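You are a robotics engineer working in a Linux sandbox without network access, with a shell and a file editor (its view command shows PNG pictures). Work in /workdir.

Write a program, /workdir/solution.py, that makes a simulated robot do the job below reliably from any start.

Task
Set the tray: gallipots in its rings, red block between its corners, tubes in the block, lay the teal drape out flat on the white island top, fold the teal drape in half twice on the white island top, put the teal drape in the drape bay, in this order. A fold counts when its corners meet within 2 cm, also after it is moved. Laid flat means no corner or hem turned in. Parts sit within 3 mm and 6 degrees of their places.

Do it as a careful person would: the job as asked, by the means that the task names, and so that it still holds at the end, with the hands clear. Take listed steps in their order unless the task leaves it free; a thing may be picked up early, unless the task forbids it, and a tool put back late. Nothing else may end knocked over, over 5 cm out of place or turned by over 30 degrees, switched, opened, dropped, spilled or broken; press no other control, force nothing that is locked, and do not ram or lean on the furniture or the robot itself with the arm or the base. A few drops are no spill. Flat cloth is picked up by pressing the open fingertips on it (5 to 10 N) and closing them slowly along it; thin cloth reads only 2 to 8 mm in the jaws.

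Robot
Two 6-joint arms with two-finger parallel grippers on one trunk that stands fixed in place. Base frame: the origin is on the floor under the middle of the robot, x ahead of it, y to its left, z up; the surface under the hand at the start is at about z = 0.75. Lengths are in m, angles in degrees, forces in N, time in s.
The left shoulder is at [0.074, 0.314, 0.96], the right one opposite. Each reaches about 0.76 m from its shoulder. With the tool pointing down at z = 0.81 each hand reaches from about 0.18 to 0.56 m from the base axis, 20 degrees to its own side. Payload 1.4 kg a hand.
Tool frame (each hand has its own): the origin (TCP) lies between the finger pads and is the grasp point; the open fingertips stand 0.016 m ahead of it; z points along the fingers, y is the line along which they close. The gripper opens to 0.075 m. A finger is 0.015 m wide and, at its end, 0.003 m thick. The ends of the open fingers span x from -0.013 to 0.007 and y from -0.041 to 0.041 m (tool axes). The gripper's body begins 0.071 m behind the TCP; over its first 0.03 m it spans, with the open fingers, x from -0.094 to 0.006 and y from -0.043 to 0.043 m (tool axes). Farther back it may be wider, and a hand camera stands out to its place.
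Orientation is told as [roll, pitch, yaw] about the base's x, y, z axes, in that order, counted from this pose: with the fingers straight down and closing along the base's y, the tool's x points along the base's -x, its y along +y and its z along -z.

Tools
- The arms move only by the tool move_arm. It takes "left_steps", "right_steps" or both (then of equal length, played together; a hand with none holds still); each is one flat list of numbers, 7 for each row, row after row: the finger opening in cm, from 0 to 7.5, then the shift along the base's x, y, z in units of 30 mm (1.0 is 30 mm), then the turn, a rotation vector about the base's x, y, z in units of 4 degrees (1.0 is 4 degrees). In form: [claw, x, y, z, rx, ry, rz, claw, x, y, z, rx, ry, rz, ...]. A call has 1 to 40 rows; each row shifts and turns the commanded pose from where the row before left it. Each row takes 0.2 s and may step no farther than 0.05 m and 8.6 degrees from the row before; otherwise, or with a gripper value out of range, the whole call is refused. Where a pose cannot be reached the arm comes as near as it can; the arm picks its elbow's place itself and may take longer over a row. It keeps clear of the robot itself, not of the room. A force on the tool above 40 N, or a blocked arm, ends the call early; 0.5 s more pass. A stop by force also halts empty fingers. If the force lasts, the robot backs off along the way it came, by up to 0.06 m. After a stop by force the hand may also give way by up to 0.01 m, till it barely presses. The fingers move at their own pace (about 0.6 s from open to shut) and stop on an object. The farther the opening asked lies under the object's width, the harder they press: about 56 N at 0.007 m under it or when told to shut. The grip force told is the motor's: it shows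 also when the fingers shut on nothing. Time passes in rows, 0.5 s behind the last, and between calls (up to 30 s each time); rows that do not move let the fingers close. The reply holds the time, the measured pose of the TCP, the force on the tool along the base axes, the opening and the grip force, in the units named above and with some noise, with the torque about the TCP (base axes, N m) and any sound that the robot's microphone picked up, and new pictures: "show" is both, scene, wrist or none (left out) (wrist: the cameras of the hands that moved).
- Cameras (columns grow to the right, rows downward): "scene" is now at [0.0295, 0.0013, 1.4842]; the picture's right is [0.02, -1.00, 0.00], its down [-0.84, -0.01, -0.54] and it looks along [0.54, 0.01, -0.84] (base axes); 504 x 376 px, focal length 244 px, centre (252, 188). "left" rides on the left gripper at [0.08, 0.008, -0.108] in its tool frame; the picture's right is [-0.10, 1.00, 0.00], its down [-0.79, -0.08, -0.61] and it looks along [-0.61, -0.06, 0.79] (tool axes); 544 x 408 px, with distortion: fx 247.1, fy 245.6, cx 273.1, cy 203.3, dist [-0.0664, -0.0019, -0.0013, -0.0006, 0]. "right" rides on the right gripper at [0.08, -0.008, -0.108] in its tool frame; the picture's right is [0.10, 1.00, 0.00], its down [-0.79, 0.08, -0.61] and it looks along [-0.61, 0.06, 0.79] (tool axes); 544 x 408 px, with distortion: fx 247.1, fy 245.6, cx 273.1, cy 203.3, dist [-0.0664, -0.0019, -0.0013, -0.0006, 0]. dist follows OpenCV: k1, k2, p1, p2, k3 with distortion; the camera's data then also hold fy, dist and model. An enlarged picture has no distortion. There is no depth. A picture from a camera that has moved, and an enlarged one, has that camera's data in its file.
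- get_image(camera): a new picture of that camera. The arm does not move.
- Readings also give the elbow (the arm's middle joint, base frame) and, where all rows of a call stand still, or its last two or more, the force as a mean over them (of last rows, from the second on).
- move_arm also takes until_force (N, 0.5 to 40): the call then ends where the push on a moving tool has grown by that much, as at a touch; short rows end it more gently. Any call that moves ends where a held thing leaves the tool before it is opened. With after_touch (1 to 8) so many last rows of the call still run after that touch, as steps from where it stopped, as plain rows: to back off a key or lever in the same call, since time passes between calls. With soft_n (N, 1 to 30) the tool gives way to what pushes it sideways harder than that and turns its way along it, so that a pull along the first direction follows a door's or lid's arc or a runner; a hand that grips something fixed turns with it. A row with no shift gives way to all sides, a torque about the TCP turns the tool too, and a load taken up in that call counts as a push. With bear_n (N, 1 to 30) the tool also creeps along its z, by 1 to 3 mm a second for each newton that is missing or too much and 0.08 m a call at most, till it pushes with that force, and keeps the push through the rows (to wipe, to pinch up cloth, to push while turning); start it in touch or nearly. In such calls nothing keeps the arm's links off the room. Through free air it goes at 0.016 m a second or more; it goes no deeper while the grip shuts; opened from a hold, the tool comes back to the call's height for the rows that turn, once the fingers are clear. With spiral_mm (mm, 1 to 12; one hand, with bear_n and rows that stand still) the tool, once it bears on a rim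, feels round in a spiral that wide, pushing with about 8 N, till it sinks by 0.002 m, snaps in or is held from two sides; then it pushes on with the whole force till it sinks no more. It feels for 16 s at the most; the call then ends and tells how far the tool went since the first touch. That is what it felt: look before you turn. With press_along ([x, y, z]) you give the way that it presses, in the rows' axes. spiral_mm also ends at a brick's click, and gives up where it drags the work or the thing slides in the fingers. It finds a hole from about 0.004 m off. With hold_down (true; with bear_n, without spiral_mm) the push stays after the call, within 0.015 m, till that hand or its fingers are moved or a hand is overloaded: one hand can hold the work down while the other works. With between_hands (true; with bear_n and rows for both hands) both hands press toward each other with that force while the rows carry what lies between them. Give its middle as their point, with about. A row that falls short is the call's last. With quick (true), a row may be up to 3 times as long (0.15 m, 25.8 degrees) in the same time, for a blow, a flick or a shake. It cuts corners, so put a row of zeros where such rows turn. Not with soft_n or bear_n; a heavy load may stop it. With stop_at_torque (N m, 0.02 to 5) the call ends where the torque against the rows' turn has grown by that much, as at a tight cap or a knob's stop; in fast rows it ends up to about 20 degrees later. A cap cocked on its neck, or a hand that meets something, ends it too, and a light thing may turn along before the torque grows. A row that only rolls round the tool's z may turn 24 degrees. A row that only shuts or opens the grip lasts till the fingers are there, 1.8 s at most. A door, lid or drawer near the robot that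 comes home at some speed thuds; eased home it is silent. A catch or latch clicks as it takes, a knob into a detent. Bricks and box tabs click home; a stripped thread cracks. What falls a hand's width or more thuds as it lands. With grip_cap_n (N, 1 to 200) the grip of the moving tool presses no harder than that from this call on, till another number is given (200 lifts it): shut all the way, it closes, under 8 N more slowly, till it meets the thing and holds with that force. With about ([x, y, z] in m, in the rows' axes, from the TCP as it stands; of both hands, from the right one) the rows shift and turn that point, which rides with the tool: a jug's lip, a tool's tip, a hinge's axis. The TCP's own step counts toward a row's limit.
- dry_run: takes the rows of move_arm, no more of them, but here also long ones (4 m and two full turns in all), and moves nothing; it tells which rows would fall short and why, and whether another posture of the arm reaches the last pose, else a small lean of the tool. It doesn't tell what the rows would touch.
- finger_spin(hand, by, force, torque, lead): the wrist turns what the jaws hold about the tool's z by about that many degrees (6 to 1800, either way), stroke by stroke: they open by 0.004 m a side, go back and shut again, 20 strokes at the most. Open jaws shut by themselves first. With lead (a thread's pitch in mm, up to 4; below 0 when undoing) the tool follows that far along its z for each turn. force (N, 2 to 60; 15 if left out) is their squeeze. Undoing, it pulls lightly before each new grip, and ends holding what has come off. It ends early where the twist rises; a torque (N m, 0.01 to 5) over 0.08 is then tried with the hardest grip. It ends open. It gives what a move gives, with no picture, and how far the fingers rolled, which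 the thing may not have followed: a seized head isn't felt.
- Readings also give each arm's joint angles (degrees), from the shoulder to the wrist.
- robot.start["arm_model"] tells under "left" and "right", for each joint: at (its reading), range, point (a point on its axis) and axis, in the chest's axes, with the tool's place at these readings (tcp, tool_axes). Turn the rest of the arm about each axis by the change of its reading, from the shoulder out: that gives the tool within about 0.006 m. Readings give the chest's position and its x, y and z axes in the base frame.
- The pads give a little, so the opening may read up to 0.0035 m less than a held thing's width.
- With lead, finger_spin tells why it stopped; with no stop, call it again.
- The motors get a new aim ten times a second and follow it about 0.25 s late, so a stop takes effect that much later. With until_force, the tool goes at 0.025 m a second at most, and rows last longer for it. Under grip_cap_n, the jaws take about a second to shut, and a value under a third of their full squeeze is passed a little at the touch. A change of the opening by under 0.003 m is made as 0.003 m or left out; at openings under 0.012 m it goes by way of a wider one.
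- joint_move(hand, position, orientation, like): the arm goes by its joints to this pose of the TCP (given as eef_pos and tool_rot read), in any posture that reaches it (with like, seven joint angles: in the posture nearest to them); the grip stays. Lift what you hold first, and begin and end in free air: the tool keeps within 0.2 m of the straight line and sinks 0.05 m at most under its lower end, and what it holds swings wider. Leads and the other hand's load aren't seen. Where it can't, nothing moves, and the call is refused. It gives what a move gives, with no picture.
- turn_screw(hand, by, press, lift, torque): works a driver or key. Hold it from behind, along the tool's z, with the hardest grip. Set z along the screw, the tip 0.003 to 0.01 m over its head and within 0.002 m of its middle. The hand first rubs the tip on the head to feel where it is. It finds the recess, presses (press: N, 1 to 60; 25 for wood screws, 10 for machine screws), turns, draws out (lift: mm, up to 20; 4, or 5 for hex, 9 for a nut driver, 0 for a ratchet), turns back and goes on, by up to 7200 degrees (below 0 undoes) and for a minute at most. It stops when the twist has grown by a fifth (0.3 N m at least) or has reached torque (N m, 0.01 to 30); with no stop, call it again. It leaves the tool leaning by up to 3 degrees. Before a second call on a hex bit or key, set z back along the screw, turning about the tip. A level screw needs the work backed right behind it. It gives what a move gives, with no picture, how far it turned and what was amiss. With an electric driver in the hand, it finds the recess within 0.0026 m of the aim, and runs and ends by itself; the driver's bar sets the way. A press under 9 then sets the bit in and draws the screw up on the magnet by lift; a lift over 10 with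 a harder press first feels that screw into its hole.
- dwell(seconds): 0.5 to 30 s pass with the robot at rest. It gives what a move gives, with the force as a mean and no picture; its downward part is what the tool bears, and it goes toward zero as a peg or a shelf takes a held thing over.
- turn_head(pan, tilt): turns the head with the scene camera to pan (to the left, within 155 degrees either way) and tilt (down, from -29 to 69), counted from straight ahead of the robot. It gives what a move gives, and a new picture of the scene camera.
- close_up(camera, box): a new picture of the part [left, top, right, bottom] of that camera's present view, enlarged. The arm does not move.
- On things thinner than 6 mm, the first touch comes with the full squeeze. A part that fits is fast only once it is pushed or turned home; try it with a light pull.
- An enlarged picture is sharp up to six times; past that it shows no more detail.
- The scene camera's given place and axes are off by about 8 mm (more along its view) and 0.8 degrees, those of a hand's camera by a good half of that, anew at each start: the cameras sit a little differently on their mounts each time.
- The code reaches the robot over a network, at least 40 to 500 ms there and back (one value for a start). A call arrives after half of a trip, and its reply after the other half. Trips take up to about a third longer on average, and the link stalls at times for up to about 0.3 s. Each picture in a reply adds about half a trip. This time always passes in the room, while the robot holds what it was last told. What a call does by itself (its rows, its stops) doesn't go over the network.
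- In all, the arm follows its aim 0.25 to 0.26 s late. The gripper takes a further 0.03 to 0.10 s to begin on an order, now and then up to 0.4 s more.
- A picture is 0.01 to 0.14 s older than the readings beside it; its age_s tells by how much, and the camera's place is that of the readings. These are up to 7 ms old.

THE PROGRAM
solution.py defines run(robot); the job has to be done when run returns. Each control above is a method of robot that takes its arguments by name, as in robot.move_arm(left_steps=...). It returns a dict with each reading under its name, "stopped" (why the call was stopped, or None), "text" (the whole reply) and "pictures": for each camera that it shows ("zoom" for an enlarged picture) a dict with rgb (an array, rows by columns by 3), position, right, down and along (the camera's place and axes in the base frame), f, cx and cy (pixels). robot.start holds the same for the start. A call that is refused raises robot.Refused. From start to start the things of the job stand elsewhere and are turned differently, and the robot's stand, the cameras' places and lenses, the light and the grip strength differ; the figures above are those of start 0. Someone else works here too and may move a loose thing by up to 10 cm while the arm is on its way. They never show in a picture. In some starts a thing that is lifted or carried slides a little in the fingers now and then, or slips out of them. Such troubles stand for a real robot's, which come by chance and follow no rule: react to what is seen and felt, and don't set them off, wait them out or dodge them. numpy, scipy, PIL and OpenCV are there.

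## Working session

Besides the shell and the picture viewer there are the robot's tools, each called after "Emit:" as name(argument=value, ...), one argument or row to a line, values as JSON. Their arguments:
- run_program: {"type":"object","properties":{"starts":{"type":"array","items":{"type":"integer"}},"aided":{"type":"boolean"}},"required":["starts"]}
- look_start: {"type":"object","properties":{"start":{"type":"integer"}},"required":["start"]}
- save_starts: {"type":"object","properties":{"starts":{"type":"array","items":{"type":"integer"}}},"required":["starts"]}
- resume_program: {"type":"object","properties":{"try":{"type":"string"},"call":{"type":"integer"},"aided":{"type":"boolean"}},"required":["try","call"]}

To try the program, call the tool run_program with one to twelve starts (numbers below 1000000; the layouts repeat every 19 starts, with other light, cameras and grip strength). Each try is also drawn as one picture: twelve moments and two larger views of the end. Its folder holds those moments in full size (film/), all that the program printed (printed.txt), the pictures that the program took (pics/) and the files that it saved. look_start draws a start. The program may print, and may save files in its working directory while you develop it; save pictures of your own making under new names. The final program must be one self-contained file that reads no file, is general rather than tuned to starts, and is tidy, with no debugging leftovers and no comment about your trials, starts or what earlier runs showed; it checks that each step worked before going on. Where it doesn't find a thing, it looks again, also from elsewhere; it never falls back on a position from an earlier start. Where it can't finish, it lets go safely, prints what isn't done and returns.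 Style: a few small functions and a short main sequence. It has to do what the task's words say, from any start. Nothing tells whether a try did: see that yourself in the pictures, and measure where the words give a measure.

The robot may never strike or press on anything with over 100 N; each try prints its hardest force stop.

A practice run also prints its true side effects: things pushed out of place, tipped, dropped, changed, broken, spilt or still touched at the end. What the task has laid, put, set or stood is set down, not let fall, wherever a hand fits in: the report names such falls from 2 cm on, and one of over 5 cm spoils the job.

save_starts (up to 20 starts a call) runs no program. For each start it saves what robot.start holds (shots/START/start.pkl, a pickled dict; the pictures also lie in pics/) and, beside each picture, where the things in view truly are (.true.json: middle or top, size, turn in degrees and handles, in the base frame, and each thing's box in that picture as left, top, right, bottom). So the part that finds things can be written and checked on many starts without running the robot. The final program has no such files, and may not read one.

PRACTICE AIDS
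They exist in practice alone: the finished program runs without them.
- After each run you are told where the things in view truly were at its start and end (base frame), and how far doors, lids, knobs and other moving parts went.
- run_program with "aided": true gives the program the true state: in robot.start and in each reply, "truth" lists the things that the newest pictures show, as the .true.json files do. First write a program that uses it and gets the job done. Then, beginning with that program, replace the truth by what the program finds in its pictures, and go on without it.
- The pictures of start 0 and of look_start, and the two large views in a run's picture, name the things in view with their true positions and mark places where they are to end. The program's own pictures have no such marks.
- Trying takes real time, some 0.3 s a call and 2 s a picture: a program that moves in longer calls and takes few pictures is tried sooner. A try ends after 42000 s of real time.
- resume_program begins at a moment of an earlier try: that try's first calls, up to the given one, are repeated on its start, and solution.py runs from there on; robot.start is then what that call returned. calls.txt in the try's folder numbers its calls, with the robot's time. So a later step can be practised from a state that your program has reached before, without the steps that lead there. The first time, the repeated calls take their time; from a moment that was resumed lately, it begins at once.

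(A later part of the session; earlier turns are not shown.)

```bash
cd /workdir && cat runs/153_start191/printed.txt | tail -20 && cat runs/153_start191/calls.txt | cut -c1-220 | tail -50; ls runs/153_start191/pics | tail -30
```

```text
Stopped because a place is out of the left arm's reach. Not done: set the tray, lay the drape out flat, fold the drape in half, turn it for the second fold, fold it in half again, put the drape in its bay.
53 83.4 s get_image
54 85.1 s move_arm
55 88.3 s move_arm
56 89.5 s turn_head
57 89.9 s close_up
58 92.4 s move_arm
59 92.7 s close_up
60 94.6 s move_arm
61 95.6 s move_arm
62 95.8 s close_up
63 97.6 s move_arm
64 97.8 s close_up
65 100.5 s move_arm
66 102.0 s move_arm
67 104.0 s move_arm
68 104.2 s close_up
69 104.6 s get_image
70 106.3 s move_arm
71 107.9 s move_arm
72 108.9 s move_arm
73 109.8 s move_arm
74 110.8 s move_arm
75 112.7 s move_arm
76 113.7 s move_arm
77 114.6 s move_arm
78 114.8 s close_up
79 115.2 s get_image
80 117.6 s move_arm
81 118.5 s move_arm
82 119.7 s move_arm
83 121.2 s move_arm
84 121.5 s close_up
85 121.8 s get_image
86 123.5 s move_arm
87 126.3 s move_arm
88 127.5 s turn_head
89 127.9 s close_up
90 131.2 s move_arm
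91 131.5 s close_up
92 133.4 s move_arm
93 134.3 s move_arm
94 134.6 s close_up
95 136.1 s move_arm
96 138.8 s move_arm
97 140.1 s turn_head
98 140.5 s close_up
99 141.8 s move_arm
100 142.7 s move_arm
101 143.7 s move_arm
102 144.6 s move_arm
072_zoom.json
072_zoom.png
076_zoom.json
076_zoom.png
078_zoom.json
078_zoom.png
083_zoom.json
083_zoom.png
084_left.json
084_left.png
095_zoom.json
095_zoom.png
096_left.json
096_left.png
102_zoom.json
102_zoom.png
103_left.json
103_left.png
107_scene.json
107_scene.png
108_zoom.json
108_zoom.png
110_zoom.json
110_zoom.png
114_zoom.json
114_zoom.png
117_scene.json
117_scene.png
118_zoom.json
118_zoom.png
```

```bash
cd /workdir && cat dev/p3_parts.py
```

```text
# ---------------------------------------------------------------- seeing the parts

def darkness(view):
    return -np.log(np.max(colours(view), axis=0) + 30) / 2


def redness(view):
    red, green, _ = colours(view)
    return (red - green) / (red + green + 20)


def pinkness(view):
    tint = redness(view)
    red = grown(tint > 0.33, max(2, round(0.0012 * view.lens[0, 0] / 0.17)))
    return 3.5 * cv2.GaussianBlur(np.maximum(tint, 0) * ~red, (0, 0), 0.8)


class Part:
    """A kind of part. Its frame is in the middle of its foot; `shape` spans what stands out in `tint`."""

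    def __init__(self, name, size, shape, tint, grip_at, sunk, foot=TOP):
        self.name, self.size, self.shape, self.tint = name, np.array(size), np.vstack(shape), tint
        self.grip_at, self.sunk, self.foot = grip_at, sunk, foot

    def balls(self, pose):
        """Balls that cover the part."""
        spare = np.maximum(self.size - self.size[0], 0.008) / 2
        middles = [[0, y, self.size[2] / 2 + z] for y in spare[1] * np.linspace(-1, 1, 3)
                   for z in spare[2] * np.linspace(-1, 1, 4)]
        return np.c_[placed(pose, middles), np.full(len(middles), self.size[0] / 2)]


GALLIPOT = Part("gallipot", [0.042, 0.042, 0.03], circle(0.0199, 0.03), darkness, 0.027, MARK_HEIGHT)
BLOCK = Part("red block", [0.032, 0.06, 0.028],
             [[x, y, z] for x in (-0.0159, 0.0159) for y in (-0.0298, 0.0298) for z in (0, 0.028)],
             redness, 0.026, MARK_HEIGHT)
TUBE = Part("tube", [0.018, 0.018, 0.08], [circle(0.0068, 0.019), circle(0.0068, 0.0385)], pinkness, 0.072, 0.023, FLOOR)
HOLE = Part("hole", [0.018, 0.018, 0], circle(0.009, 0), darkness, 0, 0)
HOLES = np.array([[0, -0.016, 0.005], [0, 0.016, 0.005]])


def hull_sides(pixels):
    """The corners of the convex hull of some pixels, with each side's run and outward normal."""
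    corners = pixels[cv2.convexHull(pixels.astype(np.float32), returnPoints=False)[:, 0]]
    runs = np.roll(corners, -1, axis=0) - corners
    return corners, runs, unit(runs[:, ::-1] * [1, -1] + 1e-9)


def edges_round(view, tint, pixels, reach, skip, thin):
    """The clearest edges or thin lines, so many pixels in or out from a hull, that lie against something light.

    Sides between two corners that are marked in `skip` are left out.
    """
    corners, runs, normals = hull_sides(pixels)
    skip = np.isin(corners[:, 0], pixels[skip, 0])
    ends = np.r_[0, np.cumsum(np.linalg.norm(runs, axis=1) * ~(skip & np.roll(skip, -1)))]
    places = np.interp(np.linspace(0, ends[-1], 120, endpoint=False), ends, np.arange(len(ends)))
    side, steps = places.astype(int), np.arange(-reach - 2, reach + 2.1, 0.5)
    lines = (corners[side] + runs[side] * (places % 1)[:, None])[:, None] + normals[side][:, None] * steps[:, None]
    profile = sample(tint, lines)
    if thin:
        profile = cv2.blur(profile, (1, 3)) - 0.9 * cv2.blur(profile, (17, 3))
    fall = profile[:, :-6] - profile[:, 6:]
    best, top = fall.argmax(1), fall.max(1)
    weight = np.maximum(fall - 0.6 * top[:, None], 0) * (np.abs(np.arange(fall.shape[1]) - best[:, None]) < 5)
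    edges = np.einsum("ij,ijk->ik", weight, lines[:, 3:-3]) / (weight.sum(1, keepdims=True) + 1e-9)
    beyond = sample(view.rgb[..., 0], (edges + 2 * normals[side])[None])[0]
    return edges[(top > 0.07) & (best % (fall.shape[1] - 1) > 0) & (beyond > 50) & view.shows(edges)]


def fit_part(views, part, pose, doubts, footless=False):
    """The part's pose near a guess that is doubtful by so much along and about its axes; or None."""
    shape, doubts, change = part.shape, np.array(doubts), np.zeros(6)
    skip = footless & (shape[:, 2] < shape[:, 2].max())
    tints = {view: part.tint(view) for view in views}
    pixel = {view: np.linalg.norm(placed(pose, shape.mean(0)) - view.origin) / view.lens[0, 0] for view in views}

    def moved(change):
        return pose @ frame(UP * part.grip_at + change[:3], turn(change[3:])) @ frame(-UP * part.grip_at)

    def misses(view, change):
        corners, _, normals = hull_sides(view.project(placed(moved(change), shape)))
        return (edges[view] @ normals.T - (corners * normals).sum(1)).max(1) * pixel[view]

    def costs(change):
        return np.concatenate([scale * np.arctan(misses(view, change) / scale) / (pixel[view] + 0.0005)
                               for view in views] + [change / doubts])
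    for reach in (0.008, 0.004, 0.002, 0.0012):
        edges = {view: edges_round(view, tints[view], view.project(placed(moved(change), shape)),
                                   reach / pixel[view], skip, part is GALLIPOT) for view in views}
        if min(map(len, edges.values())) < 30:
            return None
        scale = max(reach / 3, *pixel.values())
        change = least_squares(costs, change, x_scale=doubts, max_nfev=15).x
    spare = [np.sum(np.abs(misses(view, change)) < max(0.0004, pixel[view])) - 40 - 15000 * pixel[view] for view in views]
    log(quality(spare))
    return moved(change) if min(spare) > 0 else None


def rim_votes(view, grid):
    """How well a gallipot's rim, with something dark inside, shows round each point of a millimetre grid."""
    blur = max(0.5, 0.0004 * view.lens[0, 0] / np.linalg.norm(view.origin - grid[0, 0]))
    red, _, blue = (view.sample(colour, grid) for colour in colours(view, blur))
    shade, votes, dark = np.log(red + 20), [], []
    slope = cv2.Sobel(shade, -1, 0, 1) + 1j * cv2.Sobel(shade, -1, 1, 0)
    edges = slope ** 2 / (np.abs(slope) ** 2 + 0.25) * ~grown(np.abs(blue - red) > 0.3 * (blue + red + 20), 2)
    for way in circle(1, 0, 32)[:, :2]:
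        inner, rim, outer = (-np.round(way * radius).astype(int) for radius in (16, 20, 25))
        votes.append(cv2.GaussianBlur(np.roll((edges / complex(*way) ** 2).real, rim, (0, 1)), (0, 0), 1.2))
        dark.append(np.clip((np.roll(shade, outer, (0, 1)) - np.roll(shade, inner, (0, 1))) / 0.3, -1, 1))
    return (np.mean(votes, 0) - np.std(votes, 0) / 2 + np.mean(dark, 0) / 15) * view.shows(view.project(grid))


def rim_guesses(view, low, high, depths=(0,)):
    """Where gallipots stand between two corners of a level patch, or so much nearer; the clearest first."""
    grid = grid_of(*map(np.arange, low[:2], high[:2], [0.001] * 2), FLOOR + GALLIPOT.size[2])
    sight, found, poses = unit(view.origin - grid.mean((0, 1))), [], []
    for depth in depths:
        votes = rim_votes(view, grid + sight * depth)
        peaks = (votes >= cv2.dilate(votes, np.ones((31, 31)))) & (votes > 0.13)
        found += zip(-votes[peaks], (grid[peaks] + sight * depth - UP * GALLIPOT.size[2]).tolist())
    for _, point in sorted(found):
        poses += [frame(point)] * all(apart(pose[:3, 3], point) > 0.035 for pose in poses)
    return poses


def patch_guesses(view, part):
    """Where patches of the part's tint and of about its size show."""
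    for blob in blobs(part.tint(view) > 0.25, 12):
        points = view.on_level(pixels_of(blob), part.foot + part.shape[:, 2].mean())
        middle, sides, angle = cv2.minAreaRect(flat_points(points))
        if 0.5 < min(sides) / np.ptp(part.shape[:, 0]) < 2.5:
            yaw = wrapped(angle + 90 * (sides[0] > sides[1]), 180) if part is BLOCK else 0
            yield frame(level(middle, part.foot), turn(UP * np.radians(yaw)))


def find_parts(view, part, low, high, height_doubt=0.0003, known=()):
    """The poses of all parts of a kind that stand between two corners of a level patch."""
    if part is GALLIPOT:
        guesses, tilt = rim_guesses(view, low - 0.03, high + 0.03, (-0.01, 0, 0.01)), 0.04
    else:
        guesses, tilt = patch_guesses(view, part), 1e-3
    doubts = [0.01, 0.01, height_doubt, tilt, tilt, 0.3 if part is BLOCK else 1e-3]
    poses = (fit_part([view], part, guess, doubts) for guess in (*known, *guesses)
             if np.all((low[:2] < guess[:2, 3]) & (guess[:2, 3] < high[:2])))
    return [pose for pose in poses if pose is not None]


def survey_parts(rig, tray):
    """The poses of the parts on and beside the tray, kind by kind, as the head sees them."""
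    low, high = tray[:3, 3] - [0.13, 0.15, 0], tray[:3, 3] + [0.48, 0.3, 0]
    view = rig.zoom([low, high, level([low[0], high[1]], TOP + 0.06), level([high[0], low[1]], TOP)])
    return {GALLIPOT: rim_guesses(view, low, high)[:len(RINGS)],
            BLOCK: find_parts(view, BLOCK, low, high), TUBE: find_parts(view, TUBE, low, high)}


def sight_hole(view, tray, hole):
    """The tray's frame, shifted across the line of sight so that this hole lies where it shows."""
    for part, place, doubt in ((BLOCK, CORNERS, 0.004), (HOLE, hole + UP * TUBE.sunk, 0.0007)):
        seen = fit_part([view], part, tray @ frame(place), [doubt] * 3 + [0.001, 0.001, 0.02], True)
        if seen is not None:
            sight = unit(seen[:3, 3] - view.origin)
            tray = shifted(tray, np.cross(sight, np.cross(seen[:3, 3] - placed(tray, place), sight)))
    return tray


# ---------------------------------------------------------------- setting the parts

PLACES = [(GALLIPOT, RINGS[1]), (GALLIPOT, RINGS[0]), (BLOCK, CORNERS),
          (TUBE, CORNERS + HOLES[0]), (TUBE, CORNERS + HOLES[1])]
ASIDE = np.array([0.06, 0.2, TOP - FLOOR])
FINGER = [[-0.002, 0.012], [-0.008, 0], [0.003, 0], [-0.02, -0.02], [-0.006, -0.02], [0.008, -0.02],
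          [-0.038, -0.045], [-0.02, -0.045], [0, -0.045], [0.018, -0.045]]


def rim_balls(tray):
    rim = np.vstack([np.linspace(a, b, 24) for a, b in zip(TRAY_RIM, np.roll(TRAY_RIM, 1, axis=0))])
    return np.c_[placed(tray, rim) - UP * 0.006, np.full(len(rim), 0.01)]


def finger_balls(hand, opening):
    points = [[x, side * (opening / 2 + 0.001), z] for x, z in FINGER for side in (-1, 1)]
    return np.c_[placed(hand, points), np.full(len(points), 0.005)]


def backed(hand, distance):
    return shifted(hand, unit(UP - hand[:3, 2]) * distance)


def easiest(arm, options):
    """The first of some lists of poses that the arm takes at ease, else the least awkward one."""
    best = (np.inf, None)
    for poses in options:
        strain = max(arm.strain(pose) for pose in poses)
        if strain == 0:
            return poses
        best = min(best, (strain, poses), key=lambda found: found[0])
    if best[1] is None:
        raise Failed(f"a place is out of the {arm.side} arm's reach")
    return best[1]


def choose_part(rig, tray, step):
    """Where the part for this step stands; all else on the table becomes an obstacle."""
    part, place = PLACES[step]
    for _ in head_views(rig):
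        found = survey_parts(rig, tray)
        log('NOTE survey', [len(x) for x in found.values()])
        done = [kind.balls(tray @ frame(spot)) for kind, spot in PLACES[:step]]
        loose = [pose for pose in found[part]
                 if all(kind is not part or apart(pose[:3, 3], placed(tray, spot)) > 0.02
                        for kind, spot in PLACES[:step])]
        chosen = nearest(loose, placed(tray, place))
        if chosen is not None:
            others = [kind.balls(pose) for kind in found for pose in found[kind]
                      if apart(pose[:3, 3], chosen[:3, 3]) > 0.02]
            rig.left.obstacles = np.vstack([rim_balls(tray), *done, *others])
            return chosen
    raise Failed(f"no {part.name} was found standing free")


def choose_grasp(arm, part, pose):
    """The handiest pose of the hand round a part that leaves the fingers room."""
    point = placed(pose, UP * part.grip_at)
    yaws = arm.bearing(point) + np.array([0, -25, 25, -50, 50, -75, 75])
    if part is BLOCK:
        yaws = [wrapped(heading(pose[:3, 0]), 180)]
    hands = (hand_pose(point, yaw, lean) for yaw in yaws for lean in np.arange(0, 51, 2.5 if part is BLOCK else 5))
    return easiest(arm, ([hand, shifted(hand, UP * 0.04), backed(hand, 0.09)] for hand in hands
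                         if ball_gap(finger_balls(hand, arm.opening), arm.obstacles) > -0.005 * (part is BLOCK)))[0]


def check_held(arm, part):
    if abs(arm.width - part.size[1]) > 0.005:
        raise Slipped(f"the {part.name} is not in the fingers")


def take(rig, arm, part, pose):
    """Closes in on a part, looking at it again and again, and lifts it; returns its pose in the hand."""
    arm.opening = min(OPEN, part.size[1] + 0.02)
    hand = choose_grasp(arm, part, pose)
    rig.travel({arm: backed(hand, 0.09)})
    for back in (0.035, 0, None):
        view = rig.zoom(around(placed(pose, part.shape.mean(0)), 0.05), arm)
        foot, doubt = pose[:3, 3], 0.03 if back else 0.012
        seen = nearest(find_parts(view, part, foot - doubt, foot + doubt, 0.01, [] if back else [pose]), foot)
        log('NOTE see', part.name, view.n, QUALITY, None if seen is None else (seen[:3, 3] * 1000).round(1))
        if seen is None:
            raise Slipped(f"the {part.name} is not where it was seen")
        twist = wrapped(heading(seen[:3, 1]) - heading(hand[:3, 1]), 180) if part is BLOCK else 0
        hand = frame(placed(seen, UP * part.grip_at), turn(UP * np.radians(twist)) @ hand[:3, :3])
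        pose = upright(seen[:3, 3], heading(hand[:3, 1]) - 90)
        if back is not None:
            if rig.move({arm: [backed(hand, back)]}, speed=0.06):
                raise Slipped(f"the hand met something on its way to the {part.name}")
            rig.settle({arm: backed(hand, back)}, 0.002, 2)
    held = np.linalg.inv(arm.pose) @ pose
    held[1, 3] = 0
    rig.grip([arm], 0, grip_cap_n=20)
    log('NOTE width', arm.width, 'lean', np.degrees(np.arccos(-hand[2, 2])).round(), 'J3', np.degrees(arm.angles[2]).round())
    check_held(arm, part)
    rig.move({arm: [shifted(hand, UP * (0.042 if part is TUBE else 0.03))]}, speed=0.05)
    check_held(arm, part)
    return held


def bring(rig, arm, part, held, tray, place):
    """Carries the part over its place, no higher than need be; returns how it is to be turned on the tray."""
    spins = {GALLIPOT: (0, -25, -50, -90), BLOCK: (0, 180), TUBE: (-50, -70, -90)}[part]
    hand = np.linalg.inv(held)
    end, = easiest(arm, ([tray @ upright(place, spin) @ hand] for spin in spins))
    start = arm.pose
    for height in TOP + np.array([0.03, 0.05, 0.07, 0.1]):
        way = np.linspace(level((start @ held)[:3, 3], height), level(placed(tray, place), height), 40)
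        below = apart(way[:, None], arm.obstacles[:, :3]).min(0) < part.size[1] / 2 + arm.obstacles[:, 3] + 0.008
        if np.max(arm.obstacles[below, 2:].sum(1), initial=0) < height - 0.004:
            break
    over = shifted(end, UP * max(height - (end @ held)[2, 3], part.sunk + (0.03 if part is TUBE else 0.02)))
    rig.move({arm: [backed(start, max(0, height - (start @ held)[2, 3])), over]}, speed=0.12)
    check_held(arm, part)
    return heading((np.linalg.inv(tray) @ end @ held)[:3, 0])


def set_aside(rig, arm, part, held, tray):
    """Sets a part down beside the tray, where it can be taken anew with an upright hand."""
    spin = bring(rig, arm, part, held, tray, ASIDE)
    rig.move({arm: [tray @ upright(ASIDE, spin) @ np.linalg.inv(held)]}, speed=0.04)
    raise Slipped(f"the {part.name} was held at too great a slant for its place")


def watch(rig, part, pose, tray, goal, doubts, footless):
    """The poses of a part, or None, and of the tray, as the left hand sees them; both hands look at a tube."""
    points, views = np.vstack([around(placed(at, UP * 0.02), 0.055) for at in (pose, tray @ goal)]), []
    for arm in rig.arms if part is TUBE else [rig.left]:
        view = rig.zoom(points, arm)
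        if part is TUBE:
            seen = sight_hole(view, tray, goal[:3, 3])
        else:
            whole = rig.look(arm)
            marks = sight_marks(whole, tray, 0.01)
            seen = whole.pose @ np.linalg.inv(marks[0]) if marks else tray
        log('NOTE place', view.n, (gap(tray @ goal, seen @ goal) * 1000).round(1)[:3])
        tray = seen if arm is rig.left else tray
        view.pose = tray @ np.linalg.inv(seen) @ view.pose
        views.append(view)
    seen = fit_part(views, part, pose, doubts, footless)
    if seen is None and part is TUBE:
        seen = fit_part(views[1:], part, pose, doubts, footless)
    log('NOTE part', QUALITY, None if seen is None else (gap(pose, seen) * ([1000] * 3 + [57.3] * 3)).round(1))
    log(check(part, tray, pose if seen is None else seen))
    return seen, tray


def levers_of(arm, point):
    """How a point that rides with the hand moves as base, shoulder and elbow turn."""
    joints, axes, _ = arm.chain(arm.angles + arm.offsets)
    return np.cross(axes, point - joints)[:3].T


def line_up(rig, arm, foot, mouth, play):
    """Sets base and elbow so that the shoulder alone takes a point in the hand to a mouth just below it.

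    Slow joints go in jerks, so this is done by trial; returns the number of trials. A blocked hand backs off.
    """
    way = np.sign(arm.way[:3])
    for count in range(80):
        point = placed(arm.pose, foot)
        levers, above = levers_of(arm, point), point[2] - mouth[2]
        short = np.linalg.solve(levers, mouth - point)
        aside = np.linalg.norm(levers - np.outer(levers[:, 1], levers[2] / levers[2, 1]), axis=0)
        step = np.clip(short * 0.7, -0.006, 0.006) * (np.abs(short) * aside > play)
        step[1] = (np.sign(0.011 - above) + np.sign(0.002 - above)) * 0.0006 / levers[2, 1]
        log('creep', (1000 * (point - mouth)).round(1), (short * aside * 1000).round(1), np.degrees(arm.aim - arm.angles).round(2))
        if not (step.any() or way.any()) or arm.width < 0.005:
            break
        if np.abs(arm.aim - arm.angles)[:3].max() > 0.033:
            rig.move({arm: [shifted(arm.pose, UP * 0.012)]}, speed=0.05, learn=False)
            break
        rig.play({arm: [arm.aim + np.r_[step + (np.sign(step) - way) * FRICTION[:3] / 2, 0, 0, 0]]})
        way, arm.way = np.sign(step), np.zeros(6)
    log('NOTE creep', count, (1000 * (point - mouth)).round(1))
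    return count


def sink(rig, arm, foot, ends):
    """Takes a point in the hand through these places with the wrist at rest; returns how far it fell short."""
    point, aim, aims = placed(arm.pose, foot), arm.aim, []
    levers = levers_of(arm, point)
    for run in np.diff([point, *ends], axis=0):
        count = 1 + int(np.linalg.norm(run) / 0.004)
        step = np.r_[np.linalg.solve(levers, run) / count, 0, 0, 0]
        way = np.sign(step) * (np.abs(step) > 0.002)
        aim, arm.way = aim + (way - arm.way) * FRICTION / 2, way
        aims += [aim + step * (index + 1) for index in range(count)]
        aim = aims[-1]
    rig.play({arm: aims})
    log('NOTE sink', (1000 * (placed(arm.pose, foot) - ends[-1])).round(1))
    return (placed(arm.pose, foot) - ends[-1])[2]


def put(rig, arm, part, held, tray, goal):
    """Lowers the held part into its place, looking at both on the way; begins anew if it catches on the rim."""
    doubts = [0.004, 0.002, 0.004, 0.02, 0.05, 0.02]
    for _ in range(8):
        for looks in range(6):
            seen, tray = watch(rig, part, arm.pose @ held, tray, goal, doubts, part is TUBE)
            held = held if seen is None else np.linalg.inv(arm.pose) @ seen
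            mouth, foot = placed(tray @ goal, UP * part.sunk), held[:3, 3]
            arc = levers_of(arm, mouth)[:, 1] / levers_of(arm, mouth)[2, 1]
            if not looks:
                over = upright(mouth + arc * 0.013, heading((tray @ goal)[:3, 0]))
                rig.move({arm: [over @ np.linalg.inv(held)]}, speed=0.05)
            trials = line_up(rig, arm, foot, mouth, 0.0004 + 0.0001 * looks if part is TUBE and looks else 0.001)
            check_held(arm, part)
            if looks and (not trials or part is not TUBE):
                break
        point, depth = placed(arm.pose, foot), min(part.sunk, 0.008)
        if sink(rig, arm, foot, [point - arc * (point[2] - mouth[2] + 0.0015), mouth - UP * depth]) < depth / 2:
            sink(rig, arm, foot, [mouth - UP * (part.sunk - 0.001)])
            return tray
        rig.move({arm: [shifted(arm.pose, UP * 0.022)]}, speed=0.05, learn=False)
    raise Failed(f"the {part.name} does not go into its place")


def stands_in_hole(rig, arm, tray, goal):
    """Whether this hand sees a tube's tint straight over the hole."""
    view = rig.zoom(around(placed(tray @ goal, UP * 0.02), 0.055), arm)
    axis = placed(sight_hole(view, tray, goal[:3, 3]) @ goal, [np.outer(np.linspace(0.028, 0.036, 5), UP)])
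    log('NOTE sits tube', np.median(view.sample(pinkness(view), axis)))
    return np.median(view.sample(pinkness(view), axis)) > 0.18


def sits(rig, arm, part, tray, goal):
    """Lets go of the part, and tells whether it stands in its place; one that leans on the rim is nudged in."""
    hand, top = arm.pose, frame(UP * part.size[2])
    for _ in range(4):
        rig.grip([arm], min(OPEN, part.size[1] + 0.012))
        rig.move({arm: [shifted(hand, UP * 0.035)]}, speed=0.05, learn=False)
        if part is TUBE:
            return all(stands_in_hole(rig, eye, tray, goal) for eye in rig.arms)
        pose, tray = watch(rig, part, tray @ goal, tray, goal, [0.004, 0.004, 0.0002, 0.1, 0.1, 0.1], True)
        off = np.ones(6) if pose is None else gap(tray @ goal @ top, pose @ top)
        log('NOTE sits', (off * ([1000] * 3 + [57.3] * 3)).round(1))
        if np.linalg.norm(off[:2]) < 0.002 and np.linalg.norm(off[3:]) < 0.085:
            return True
        if np.linalg.norm(off[:2]) > 0.008:
            break
        log('NOTE key nudge')
        rig.move({arm: [hand]}, speed=0.05, learn=False)
        rig.grip([arm], 0)
        rig.move({arm: [shifted(arm.pose, unit(level(off, 0)) * 0.004)]}, speed=0.02, learn=False)
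    return False


def withdraw(rig, arm):
    """Opens the fingers and takes the hand up and back to its resting place."""
    if arm.opening == 0:
        rig.grip([arm], min(OPEN, arm.width + 0.014))
    rise = max(0, TOP + 0.125 - arm.point[2])
    pose = backed(arm.pose, rise)
    if not arm.solve(pose, arm.angles)[1]:
        pose = shifted(arm.pose, unit(UP - toward(arm.bearing(arm.point))) * rise)
    rig.move({arm: [pose]}, speed=0.12)
    rig.travel({arm: rest_pose(arm)})


def set_part(rig, tray, step):
    part, place = PLACES[step]
    arm = rig.left
    for _ in range(6):
        try:
            pose = choose_part(rig, tray, step)
            if part is TUBE:
                rig.travel({rig.right: hand_pose(placed(tray, place) + UP * 0.16 - toward(50) * 0.19, 50, 17)})
            held = take(rig, arm, part, pose)
            if part is BLOCK and not arm.reaches(tray @ frame(place) @ np.linalg.inv(held)):
                set_aside(rig, arm, part, held, tray)
            goal = upright(place, bring(rig, arm, part, held, tray, place))
            seated = sits(rig, arm, part, put(rig, arm, part, held, tray, goal), goal)
        except Slipped:
            log('NOTE key SLIPPED', sys.exc_info()[1])
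            seated = False
        for hand in rig.arms if part is TUBE else [arm]:
            withdraw(rig, hand)
        if seated:
            return
    raise Failed(f"a {part.name} would not sit in its place")


def set_tray(rig, tray):
    for step in range(len(PLACES)):
        set_part(rig, tray, step)
        log(stage(rig, tray, f'part{step}'))
    parts = [part.balls(tray @ frame(place)) for part, place in PLACES]
    for arm in rig.arms:
        arm.obstacles = np.vstack([rim_balls(tray), *parts]) + [0, 0, 0, 0.003]
    rig.grip([rig.left], OPEN, grip_cap_n=200)
```

```bash
cd /workdir && cat dev/p1_base.py
```

```text
"""Sets the transfer tray, then spreads the teal drape, folds it twice and lays it in its bay."""
import cv2
import numpy as np
from scipy.optimize import least_squares
from scipy.spatial.transform import Rotation

TOP = 0.75                     # height of the island top
FLOOR = TOP + 0.004            # height of the tray's floor
UP = np.array([0.0, 0.0, 1.0])
FINGERS_DOWN = np.diag([-1.0, 1.0, -1.0])
OPEN = 0.075


class Failed(Exception):
    """A step did not work, and trying again has not helped."""


class Slipped(Failed):
    """A thing has left its place or the fingers; the step can begin again."""


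# ---------------------------------------------------------------- geometry

def turn(vector):
    return cv2.Rodrigues(np.asarray(vector, float))[0]


def turn_between(a, b):
    return Rotation.from_matrix(b[:3, :3] @ a[:3, :3].T).as_rotvec()


def frame(origin, axes=np.eye(3)):
    pose = np.eye(4)
    pose[:3, :3], pose[:3, 3] = axes, origin
    return pose


def shifted(pose, shift, spin=(0, 0, 0)):
    """The pose moved, and turned about its own origin, in base axes."""
    return frame(pose[:3, 3] + shift, turn(spin) @ pose[:3, :3])


def gap(a, b):
    return np.r_[b[:3, 3] - a[:3, 3], turn_between(a, b)]


def placed(pose, points):
    return np.asarray(points, float) @ pose[:3, :3].T + pose[:3, 3]


def level(xy, z):
    return np.array([xy[0], xy[1], z])


def unit(vector):
    return vector / np.linalg.norm(vector, axis=-1, keepdims=True)


def heading(vector):
    return np.degrees(np.arctan2(vector[1], vector[0]))


def toward(yaw):
    return np.array([np.cos(np.radians(yaw)), np.sin(np.radians(yaw)), 0.0])


def wrapped(angle, period=360):
    return (angle + period / 2) % period - period / 2


def apart(a, b):
    return np.linalg.norm((a - b)[..., :2], axis=-1)


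def nearest(poses, point):
    return min(poses, key=lambda pose: apart(pose[:3, 3], point), default=None)


def around(point, radius):
    return point + radius * np.vstack([np.eye(3), -np.eye(3)])


def circle(radius, z, count=36):
    angles = np.linspace(0, 2 * np.pi, count, endpoint=False)
    return np.c_[radius * np.cos(angles), radius * np.sin(angles), np.full(count, z)]


def flat_points(points):
    return np.asarray(points, np.float32)[:, :2].copy()


def upright(point, yaw):
    return frame(point, turn(UP * np.radians(yaw)))


def hand_pose(point, yaw, lean=0.0):
    """Tool pose with a level closing line, the fingers leaning towards yaw."""
    return frame(point, turn(UP * np.radians(yaw)) @ turn([0, -np.radians(lean), 0]) @ FINGERS_DOWN)


# ---------------------------------------------------------------- pictures

class View:
    """A picture with its camera: `told` is the camera's pose as read, `pose` the corrected one."""

    def __init__(self, picture, correct, cast):
        axes = np.stack([picture["right"], picture["down"], picture["along"]], axis=1)
        self.told = frame(picture["position"], Rotation.from_matrix(axes).as_matrix())
        self.correct = correct
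        self.refresh()
        self.lens = np.array([[picture["f"], 0, picture["cx"] - 0.5],
                              [0, picture.get("fy", picture["f"]), picture["cy"] - 0.5], [0, 0, 1]])
        self.dist = np.array(picture.get("dist", np.zeros(5)), float)
        self.rgb = (picture["rgb"] / cast).astype(np.float32)
        self.size = np.array(self.rgb.shape[1::-1])

    def refresh(self):
        self.pose = self.correct(self.told)

    @property
    def origin(self):
        return self.pose[:3, 3]

    def project(self, points):
        local = placed(np.linalg.inv(self.pose), points)
        flat = local[..., :2] / np.maximum(local[..., 2:], 1e-3)
        x, y = np.moveaxis(np.clip(flat, -1.6, 1.6), -1, 0)
        k1, k2, p1, p2, k3 = self.dist
        r2 = x * x + y * y
        k = 1 + r2 * (k1 + r2 * (k2 + r2 * k3))
        bent = [x * k + 2 * p1 * x * y + p2 * (r2 + 2 * x * x), y * k + 2 * p2 * x * y + p1 * (r2 + 2 * y * y)]
        return np.stack(bent, axis=-1) * self.lens.diagonal()[:2] + self.lens[:2, 2]

    def local_rays(self, pixels):
        pixels = np.asarray(pixels, float).reshape(-1, 1, 2)
        if not len(pixels):
            return np.zeros((0, 3))
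        flat = cv2.undistortPointsIter(pixels, self.lens, self.dist, None, None, (3, 20, 1e-6))[:, 0]
        return np.c_[flat, np.ones(len(flat))]

    def rays(self, pixels):
        return self.local_rays(pixels) @ self.pose[:3, :3].T

    def on_level(self, pixels, z):
        return meet_level(self.origin, self.rays(pixels), z)

    def shows(self, pixels, margin=3):
        return np.all((pixels > margin) & (pixels < self.size - 1 - margin), axis=-1)

    def sample(self, image, points):
        return sample(image, self.project(points))


def meet_level(origin, rays, z):
    return origin + rays * ((z - origin[2]) / np.minimum(rays[:, 2], -1e-6))[:, None]


def sample(image, pixels):
    """Image values at fractional pixels, which come as rows by columns by 2."""
    pixels = pixels.astype(np.float32)
    return cv2.remap(image, pixels[..., 0], pixels[..., 1], cv2.INTER_LINEAR, borderMode=cv2.BORDER_REPLICATE)


def colour_cast(rgb):
    """A camera's colour cast, judged from the lighter ones of the pixels that are nearly grey."""
    some = rgb[::4, ::4].reshape(-1, 3).astype(float)
    some = some[(some.max(1) < 250) & (some.min(1) > 0.55 * some.max(1)) & (some.min(1) > 50)]
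    if len(some) < 200:
        return np.ones(3)
    some = some[some[:, 0] >= np.median(some[:, 0])]
    return np.median(some / some.mean(1, keepdims=True), axis=0)


# ---------------------------------------------------------------- arms

JOINTS = [0, 1, 3, 4, 5, 6]                                    # the third reading is no joint
FRICTION = np.radians([0.2, 0.55, 0.45, 0.45, 0.4, 0.35])      # how far a moving joint trails its aim
STIFFNESS = np.array([80.0, 80, 80, 20, 10, 10])               # N m / rad
SAG = 0.00015                                                  # m / N by which the arm bends unread
ELBOW_BENT = np.radians(27)
STAND = np.array([0.176, 0.44, 0.858])                         # the arms keep out of this box round the robot
HAND_BALLS = np.array([[0.08, 0, -0.108, 0.026], [0.03, 0, -0.14, 0.015],          # camera and its rod
                       [-0.044, 0.018, -0.112, 0.046], [-0.044, -0.018, -0.112, 0.046],
                       [-0.01, 0.042, -0.09, 0.018], [-0.01, -0.042, -0.09, 0.018], [-0.03, 0, -0.06, 0.035],
                       [-0.08, 0.03, -0.066, 0.018], [-0.08, 0, -0.066, 0.018], [-0.08, -0.03, -0.066, 0.018]])
LINK_RADII = (0.06, 0.045, 0.04, 0.04)
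NO_BALLS = np.zeros((0, 4))


class Arm:
    """Kinematics of one arm, with the errors of its joint readings and of its camera's mount."""

    def __init__(self, side, start):
        model, chest = start["arm_model"][side], np.array(start["chest position"])
        self.side = side
        self.zero = np.radians(model["at"])[JOINTS]
        self.limits = np.radians(model["range"])[JOINTS] + np.radians([4, -4])
        self.limits[2, 0] = ELBOW_BENT
        self.points = np.array(model["point"])[JOINTS] + chest
        self.axes = unit(np.array(model["axis"])[JOINTS])
        self.tool = frame(model["tcp"] + chest, Rotation.from_matrix(np.transpose(model["tool_axes"])).as_matrix())
        self.offsets, self.mount = np.zeros(6), np.zeros(6)
        self.lead = np.array([-FRICTION, FRICTION])   # aim minus angle, turning down and up
        self.way = np.zeros(6)
        self.obstacles = NO_BALLS
        self.read(start)
        self.aim, self.goal, self.opening = self.angles, self.angles, OPEN

    def read(self, reply):
        axes = Rotation.from_euler("xyz", reply[self.side + "_tool_rot"], degrees=True).as_matrix()
        told = frame(reply[self.side + "_eef_pos"], axes @ FINGERS_DOWN)
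        self.angles = np.radians(reply[self.side + "_joint angles"])[JOINTS]
        pose, jacobian = self.forward(self.angles)
        weight = np.array([1, 1, 1, 0.1, 0.1, 0.1])
        self.angles = self.angles + damped_solve(jacobian * weight[:, None], gap(pose, told) * weight, 0.05)
        self.told = told
        self.width = reply[self.side + "_width"]
        self.force = np.array(reply[self.side + "_contact_force"])

    def chain(self, angles):
        """The joints' points and axes, and the tool's pose, at these joint angles."""
        chain, points, axes = np.eye(4), [], []
        for point, axis, angle in zip(self.points, self.axes, angles - self.zero):
            points.append(placed(chain, point))
            axes.append(chain[:3, :3] @ axis)
            spin = turn(axis * angle)
            chain = chain @ frame(point - spin @ point, spin)
        return np.array(points), np.array(axes), chain @ self.tool

    def forward(self, angles):
        """Tool pose and Jacobian at these joint angles."""
        points, axes, pose = self.chain(angles)
        return pose, np.vstack([np.cross(axes, pose[:3, 3] - points).T, axes.T])

    def hull(self, angles):
        """Balls, as x, y, z and radius, that cover the hand and then the arm."""
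        points, _, pose = self.chain(angles)
        links = [np.c_[np.linspace(a, b, 7), np.full(7, radius)]
                 for a, b, radius in zip(points[1:], points[2:], LINK_RADII)]
        return np.vstack([np.c_[placed(pose, HAND_BALLS[:, :3]), HAND_BALLS[:, 3]], *links])

    def solve(self, pose, angles=None):
        """Joint readings that put the tool at this true pose, and whether they reach it."""
        if angles is None:
            swing = np.radians(self.bearing(pose[:3, 3])) * self.axes[0, 2]
            angles = np.r_[swing, np.radians([25, 95, 50, 90, 0])]
        weight, miss = np.array([1, 1, 1, 0.2, 0.2, 0.2]), 0
        for _ in range(30):
            now, jacobian = self.forward(angles + self.offsets)
            error = gap(now, pose) * weight
            if np.linalg.norm(error) < 5e-5 or abs(miss - np.linalg.norm(error)) < 0.01 * miss:
                break
            miss = np.linalg.norm(error)
            step = damped_solve(jacobian * weight[:, None], error, 0.01)
            angles = np.clip(angles + step * min(1, 0.4 / np.abs(step).max()), *self.limits.T)
        return angles, np.linalg.norm(error) < 1e-3

    def strain(self, pose, other=NO_BALLS, force=0):
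        """How awkward a pose is: infinite where it is out of reach or the hand has no room."""
        angles, found = self.solve(pose)
        if not found or np.any(np.abs(angles[:, None] - self.limits) < 0.05) or self.room(angles, force) < 0:
            return np.inf
        crowding = max(0, 0.045 - ball_gap(self.hull(angles + self.offsets), other))
        return max(0, 50 - np.degrees(angles[2])) + 3000 * crowding

    def reaches(self, *poses):
        return all(self.strain(pose) < np.inf for pose in poses)

    def room(self, angles, force=0):
        """The hand's distance from the robot's stand, from the island and from what stands on it."""
        aim = angles + self.yielding(angles, -UP * force) if force else angles
        told, true = self.hull(aim)[:len(HAND_BALLS)], self.hull(angles + self.offsets)
        stand = (np.abs(told[:, :3]) - told[:, 3:] - STAND).max(1).min()
        return min(stand, (true[:, 2] - true[:, 3]).min() - TOP - 0.006, ball_gap(true, self.obstacles))

    def yielding(self, angles, push):
        """How far the joints' aims have to lie beyond their angles for the tool to push so."""
        return self.forward(angles)[1][:3].T @ push / STIFFNESS

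    def bearing(self, point):
        return heading(point - self.points[0])

    def true_tool(self, angles, told, offsets):
        return self.forward(angles + offsets)[0] @ np.linalg.inv(self.forward(angles)[0]) @ told

    @property
    def pose(self):
        return self.true_tool(self.angles, self.told, self.offsets)

    @property
    def point(self):
        return self.pose[:3, 3]

    def correct_by(self, shift):
        """Takes it that the tool truly lies shifted by so much from where it was thought to be."""
        self.offsets = self.offsets + damped_solve(self.forward(self.angles)[1], np.r_[shift, 0, 0, 0], 0.02)

    def camera_correction(self):
        """A function from the camera's told pose to its true one, for the present posture."""
        angles, told = self.angles, self.told

        def correct(camera, errors=None):
            errors = np.r_[self.offsets, self.mount] if errors is None else errors
            on_tool = shifted(np.linalg.inv(told) @ camera, errors[6:9], errors[9:])
            return self.true_tool(angles, told, errors[:6]) @ on_tool
        return correct

    def aims(self, poses, push):
        """Joint aims that follow the poses, leading friction and pushing with the given force."""
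        angles, aims = self.angles, []
        for pose in poses:
            before, angles = angles, self.solve(pose, angles)[0]
            if np.linalg.norm(self.forward(angles + self.offsets)[0][:3, 3] - pose[:3, 3]) > 0.01:
                raise Failed(f"a place is out of the {self.side} arm's reach")
            self.way = np.clip(self.way + (angles - before) / np.radians(0.06), -1, 1)
            lead = (self.lead[0] * (1 - self.way) + self.lead[1] * (1 + self.way)) / 2
            aims.append(angles + lead + self.yielding(angles, push))
        self.goal = angles
        return aims

    def learn_lead(self):
        self.aim = self.angles + np.clip(self.aim - self.angles, -0.035, 0.035)
        short = np.clip(self.goal - self.angles, -0.01, 0.01) * 0.6
        self.lead += np.outer([1, 0], short * (self.way < -0.5)) + np.outer([0, 1], short * (self.way > 0.5))
        self.lead = np.clip(self.lead, np.array([-3 * FRICTION, -FRICTION]), np.array([FRICTION, 3 * FRICTION]))

    def row(self, aim, opening):
        step = gap(self.forward(self.aim)[0], self.forward(aim)[0])
        self.aim = aim
        return [opening * 100, *(step[:3] / 0.03), *(np.degrees(step[3:]) / 4)]


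def ball_gap(some, others):
    gaps = np.linalg.norm(some[:, None, :3] - others[:, :3], axis=2) - some[:, 3:] - others[:, 3]
    return gaps.min(initial=1.0)


def damped_solve(matrix, wanted, damping):
    return matrix.T @ np.linalg.solve(matrix @ matrix.T + damping ** 2 * np.eye(len(wanted)), wanted)


def steps_needed(a, b, shift, degrees):
    step = gap(a, b)
    return max(1, int(np.ceil(max(np.linalg.norm(step[:3]) / shift, np.degrees(np.linalg.norm(step[3:])) / degrees))))


class Rig:
    """The robot: moves its arms along true poses and takes pictures with corrected cameras."""

    def __init__(self, robot):
        self.robot = robot
        self.left, self.right = self.arms = [Arm(side, robot.start) for side in ("left", "right")]
        self.head_errors = np.zeros(6)
        self.casts = {camera: colour_cast(picture["rgb"]) for camera, picture in robot.start["pictures"].items()}
        self.scene = self.view(robot.start["pictures"]["scene"])
        self.eyes = {arm: (self.view(robot.start["pictures"][arm.side], arm), arm.pose) for arm in self.arms}

    def other(self, arm):
        return self.right if arm is self.left else self.left

    def hull_beside(self, arm):
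        other = self.other(arm)
        return other.hull(other.angles + other.offsets)

    def view(self, picture, arm=None):
        if arm:
            return View(picture, arm.camera_correction(), self.casts[arm.side])
        return View(picture, self.correct_head, self.casts["scene"])

    def correct_head(self, camera, errors=None):
        errors = self.head_errors if errors is None else errors
        return camera @ frame(errors[:3], turn(errors[3:]))

    def call(self, tool, **arguments):
        reply = getattr(self.robot, tool)(**arguments)
        for arm in self.arms:
            if arm.side + "_eef_pos" in reply:
                arm.read(reply)
        return reply

    def look(self, arm=None):
        """A whole picture from this arm's camera, or from the head's."""
        camera = arm.side if arm else "scene"
        view = self.view(self.call("get_image", camera=camera)["pictures"][camera], arm)
        if not arm:
            self.scene = view
        return view

    def zoom(self, points, arm=None):
        """A picture from this arm's camera, or from the head's, enlarged to hold these points."""
        whole = self.scene
        if arm:
            whole, hand = self.eyes[arm]
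            points = placed(hand @ np.linalg.inv(arm.pose), points)
        pixels, size = whole.project(points), whole.size
        half = size / 2 * np.clip((np.ptp(pixels, axis=0) / size).max(), 1 / 6, 1)
        middle = np.clip((pixels.min(0) + pixels.max(0)) / 2, half, size - half)
        box = [int(round(edge)) for edge in (*(middle - half), *(middle + half))]
        return self.view(self.call("close_up", camera=arm.side if arm else "scene", box=box)["pictures"]["zoom"], arm)

    def play(self, aims, openings=None, **options):
        """Sends the arms through joint aims; returns why they were stopped, or None."""
        if self.clearance(aims) < 0.008:
            raise Failed("the arms would get in each other's way")
        rows, longest = {arm: [] for arm in aims}, (0.14, 24) if options.get("quick") else (0.047, 8)
        for index in range(len(next(iter(aims.values())))):
            ends = {arm: (arm.aim, aims[arm][index]) for arm in aims}
            parts = max(steps_needed(arm.forward(a)[0], arm.forward(b)[0], *longest) for arm, (a, b) in ends.items())
            for arm, (a, b) in ends.items():
                opening = openings[arm][index] if openings else arm.opening
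                rows[arm] += [arm.row(a + (b - a) * (part + 1) / parts, opening) for part in range(parts)]
                arm.opening = opening
        for first in range(0, len(next(iter(rows.values()))), 40):
            steps = {arm.side + "_steps": np.ravel(rows[arm][first:first + 40]).tolist() for arm in aims}
            reply = self.call("move_arm", **steps, **options)
            halted = [arm for arm in aims if reply["stopped"] or f"{arm.side} hand out of reach" in reply["text"]]
            for arm in halted:
                arm.aim, arm.way = arm.angles, np.zeros(6)
            if halted:
                return reply["stopped"] or "out of reach"
        return None

    def clearance(self, aims):
        """How near the arms come to each other on their way through these joint aims."""
        count = len(next(iter(aims.values())))
        hulls = [[arm.hull(angles + arm.offsets) for angles in aims.get(arm, [arm.angles] * count)] for arm in self.arms]
        return min(map(ball_gap, *hulls))

    def move(self, paths, speed=0.18, push=(0, 0, 0), learn=True, **options):
        """Takes each arm in straight lines through its poses, all in step."""
        last, poses = {arm: arm.pose for arm in paths}, {arm: [] for arm in paths}
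        for index in range(len(next(iter(paths.values())))):
            count = max(steps_needed(last[arm], paths[arm][index], speed * 0.2, 7.5) for arm in paths)
            for arm in paths:
                step = gap(last[arm], paths[arm][index])
                poses[arm] += [shifted(last[arm], step[:3] * part, step[3:] * part)
                               for part in np.arange(1, count + 1) / count]
                last[arm] = paths[arm][index]
        stopped = self.play({arm: arm.aims(poses[arm], np.array(push)) for arm in paths}, **options)
        if learn and not stopped and not np.any(push):
            for arm in paths:
                arm.learn_lead()
        return stopped

    def travel(self, goals, **options):
        """Swings each arm through the free air to its pose, round its own base and evenly in height."""
        if not all(arm.solve(pose)[1] for arm, pose in goals.items()):
            raise Failed("a place is out of reach")
        ends = {arm: (arm.angles, arm.solve(pose)[0]) for arm, pose in goals.items()}
        count = max(max(steps_needed(arm.pose, goals[arm], 0.033, 5.5), int(np.abs(b - a).max() / 0.11))
                    for arm, (a, b) in ends.items())
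        paths = {arm: [arm.forward(angles + arm.offsets)[0] for angles in np.linspace(a, b, count + 1)[1:]]
                 for arm, (a, b) in ends.items()}
        for arm, path in paths.items():
            for pose, z in zip(path, np.linspace(arm.point[2], path[-1][2, 3], count + 1)[1:]):
                pose[2, 3] = z
        return self.move(paths, speed=0.23, **options)

    def settle(self, poses, within=0.001, tries=4):
        """Repeats a move until friction leaves the tools no farther off than that."""
        for _ in range(tries):
            off = {arm: [pose] for arm, pose in poses.items() if np.linalg.norm(pose[:3, 3] - arm.point) > within}
            if not off or self.move(off):
                break

    def press(self, arm, pose, force):
        """Presses on a surface that is expected at this pose; returns how much lower it was felt."""
        self.move({arm: [shifted(pose, UP * 0.012)]}, speed=0.1)
        stages = [(0.009, 0), (0.006, 0), (0.003, 0), (0, 0), (0, 1 / 3), (0, 2 / 3), (0, 1)]
        self.play({arm: [arm.aims([shifted(pose, UP * z)], -UP * force * part)[0] for z, part in stages]})
        lower = pose[2, 3] - arm.point[2] - force * SAG
        arm.correct_by(UP * lower)
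        return lower

    def feel_top(self, arm, pose, force):
        """Presses till the surface is felt where it is expected."""
        for _ in range(3):
            if abs(self.press(arm, pose, force)) < 0.004:
                return

    def grip(self, arms, opening, steps=1, **options):
        openings = {arm: np.linspace(arm.opening, opening, steps + 1)[1:] for arm in arms}
        return self.play({arm: [arm.aim] * steps for arm in arms}, openings, **options)
```

```bash
cd /workdir && ls runs/153_start191 runs/153_start191/film; python3 - <<'E'
import cv2, numpy as np
d='runs/153_start191/pics/'
ims=[cv2.resize(cv2.imread(d+n+'.png'),(544,408)) for n in ('108_zoom','110_zoom','114_zoom','117_scene','118_zoom','107_scene')]
cv2.imwrite('tmp/m.png',np.vstack([np.hstack(ims[:3]),np.hstack(ims[3:])]))
E
```

```text
runs/153_start191:
calls.txt
film
film.png
pics
printed.txt
solution.py

runs/153_start191/film:
00_0s.png
01_11s.png
02_31s.png
03_43s.png
04_52s.png
05_69s.png
06_80s.png
07_95s.png
08_106s.png
09_120s.png
10_134s.png
11_145s.png
```

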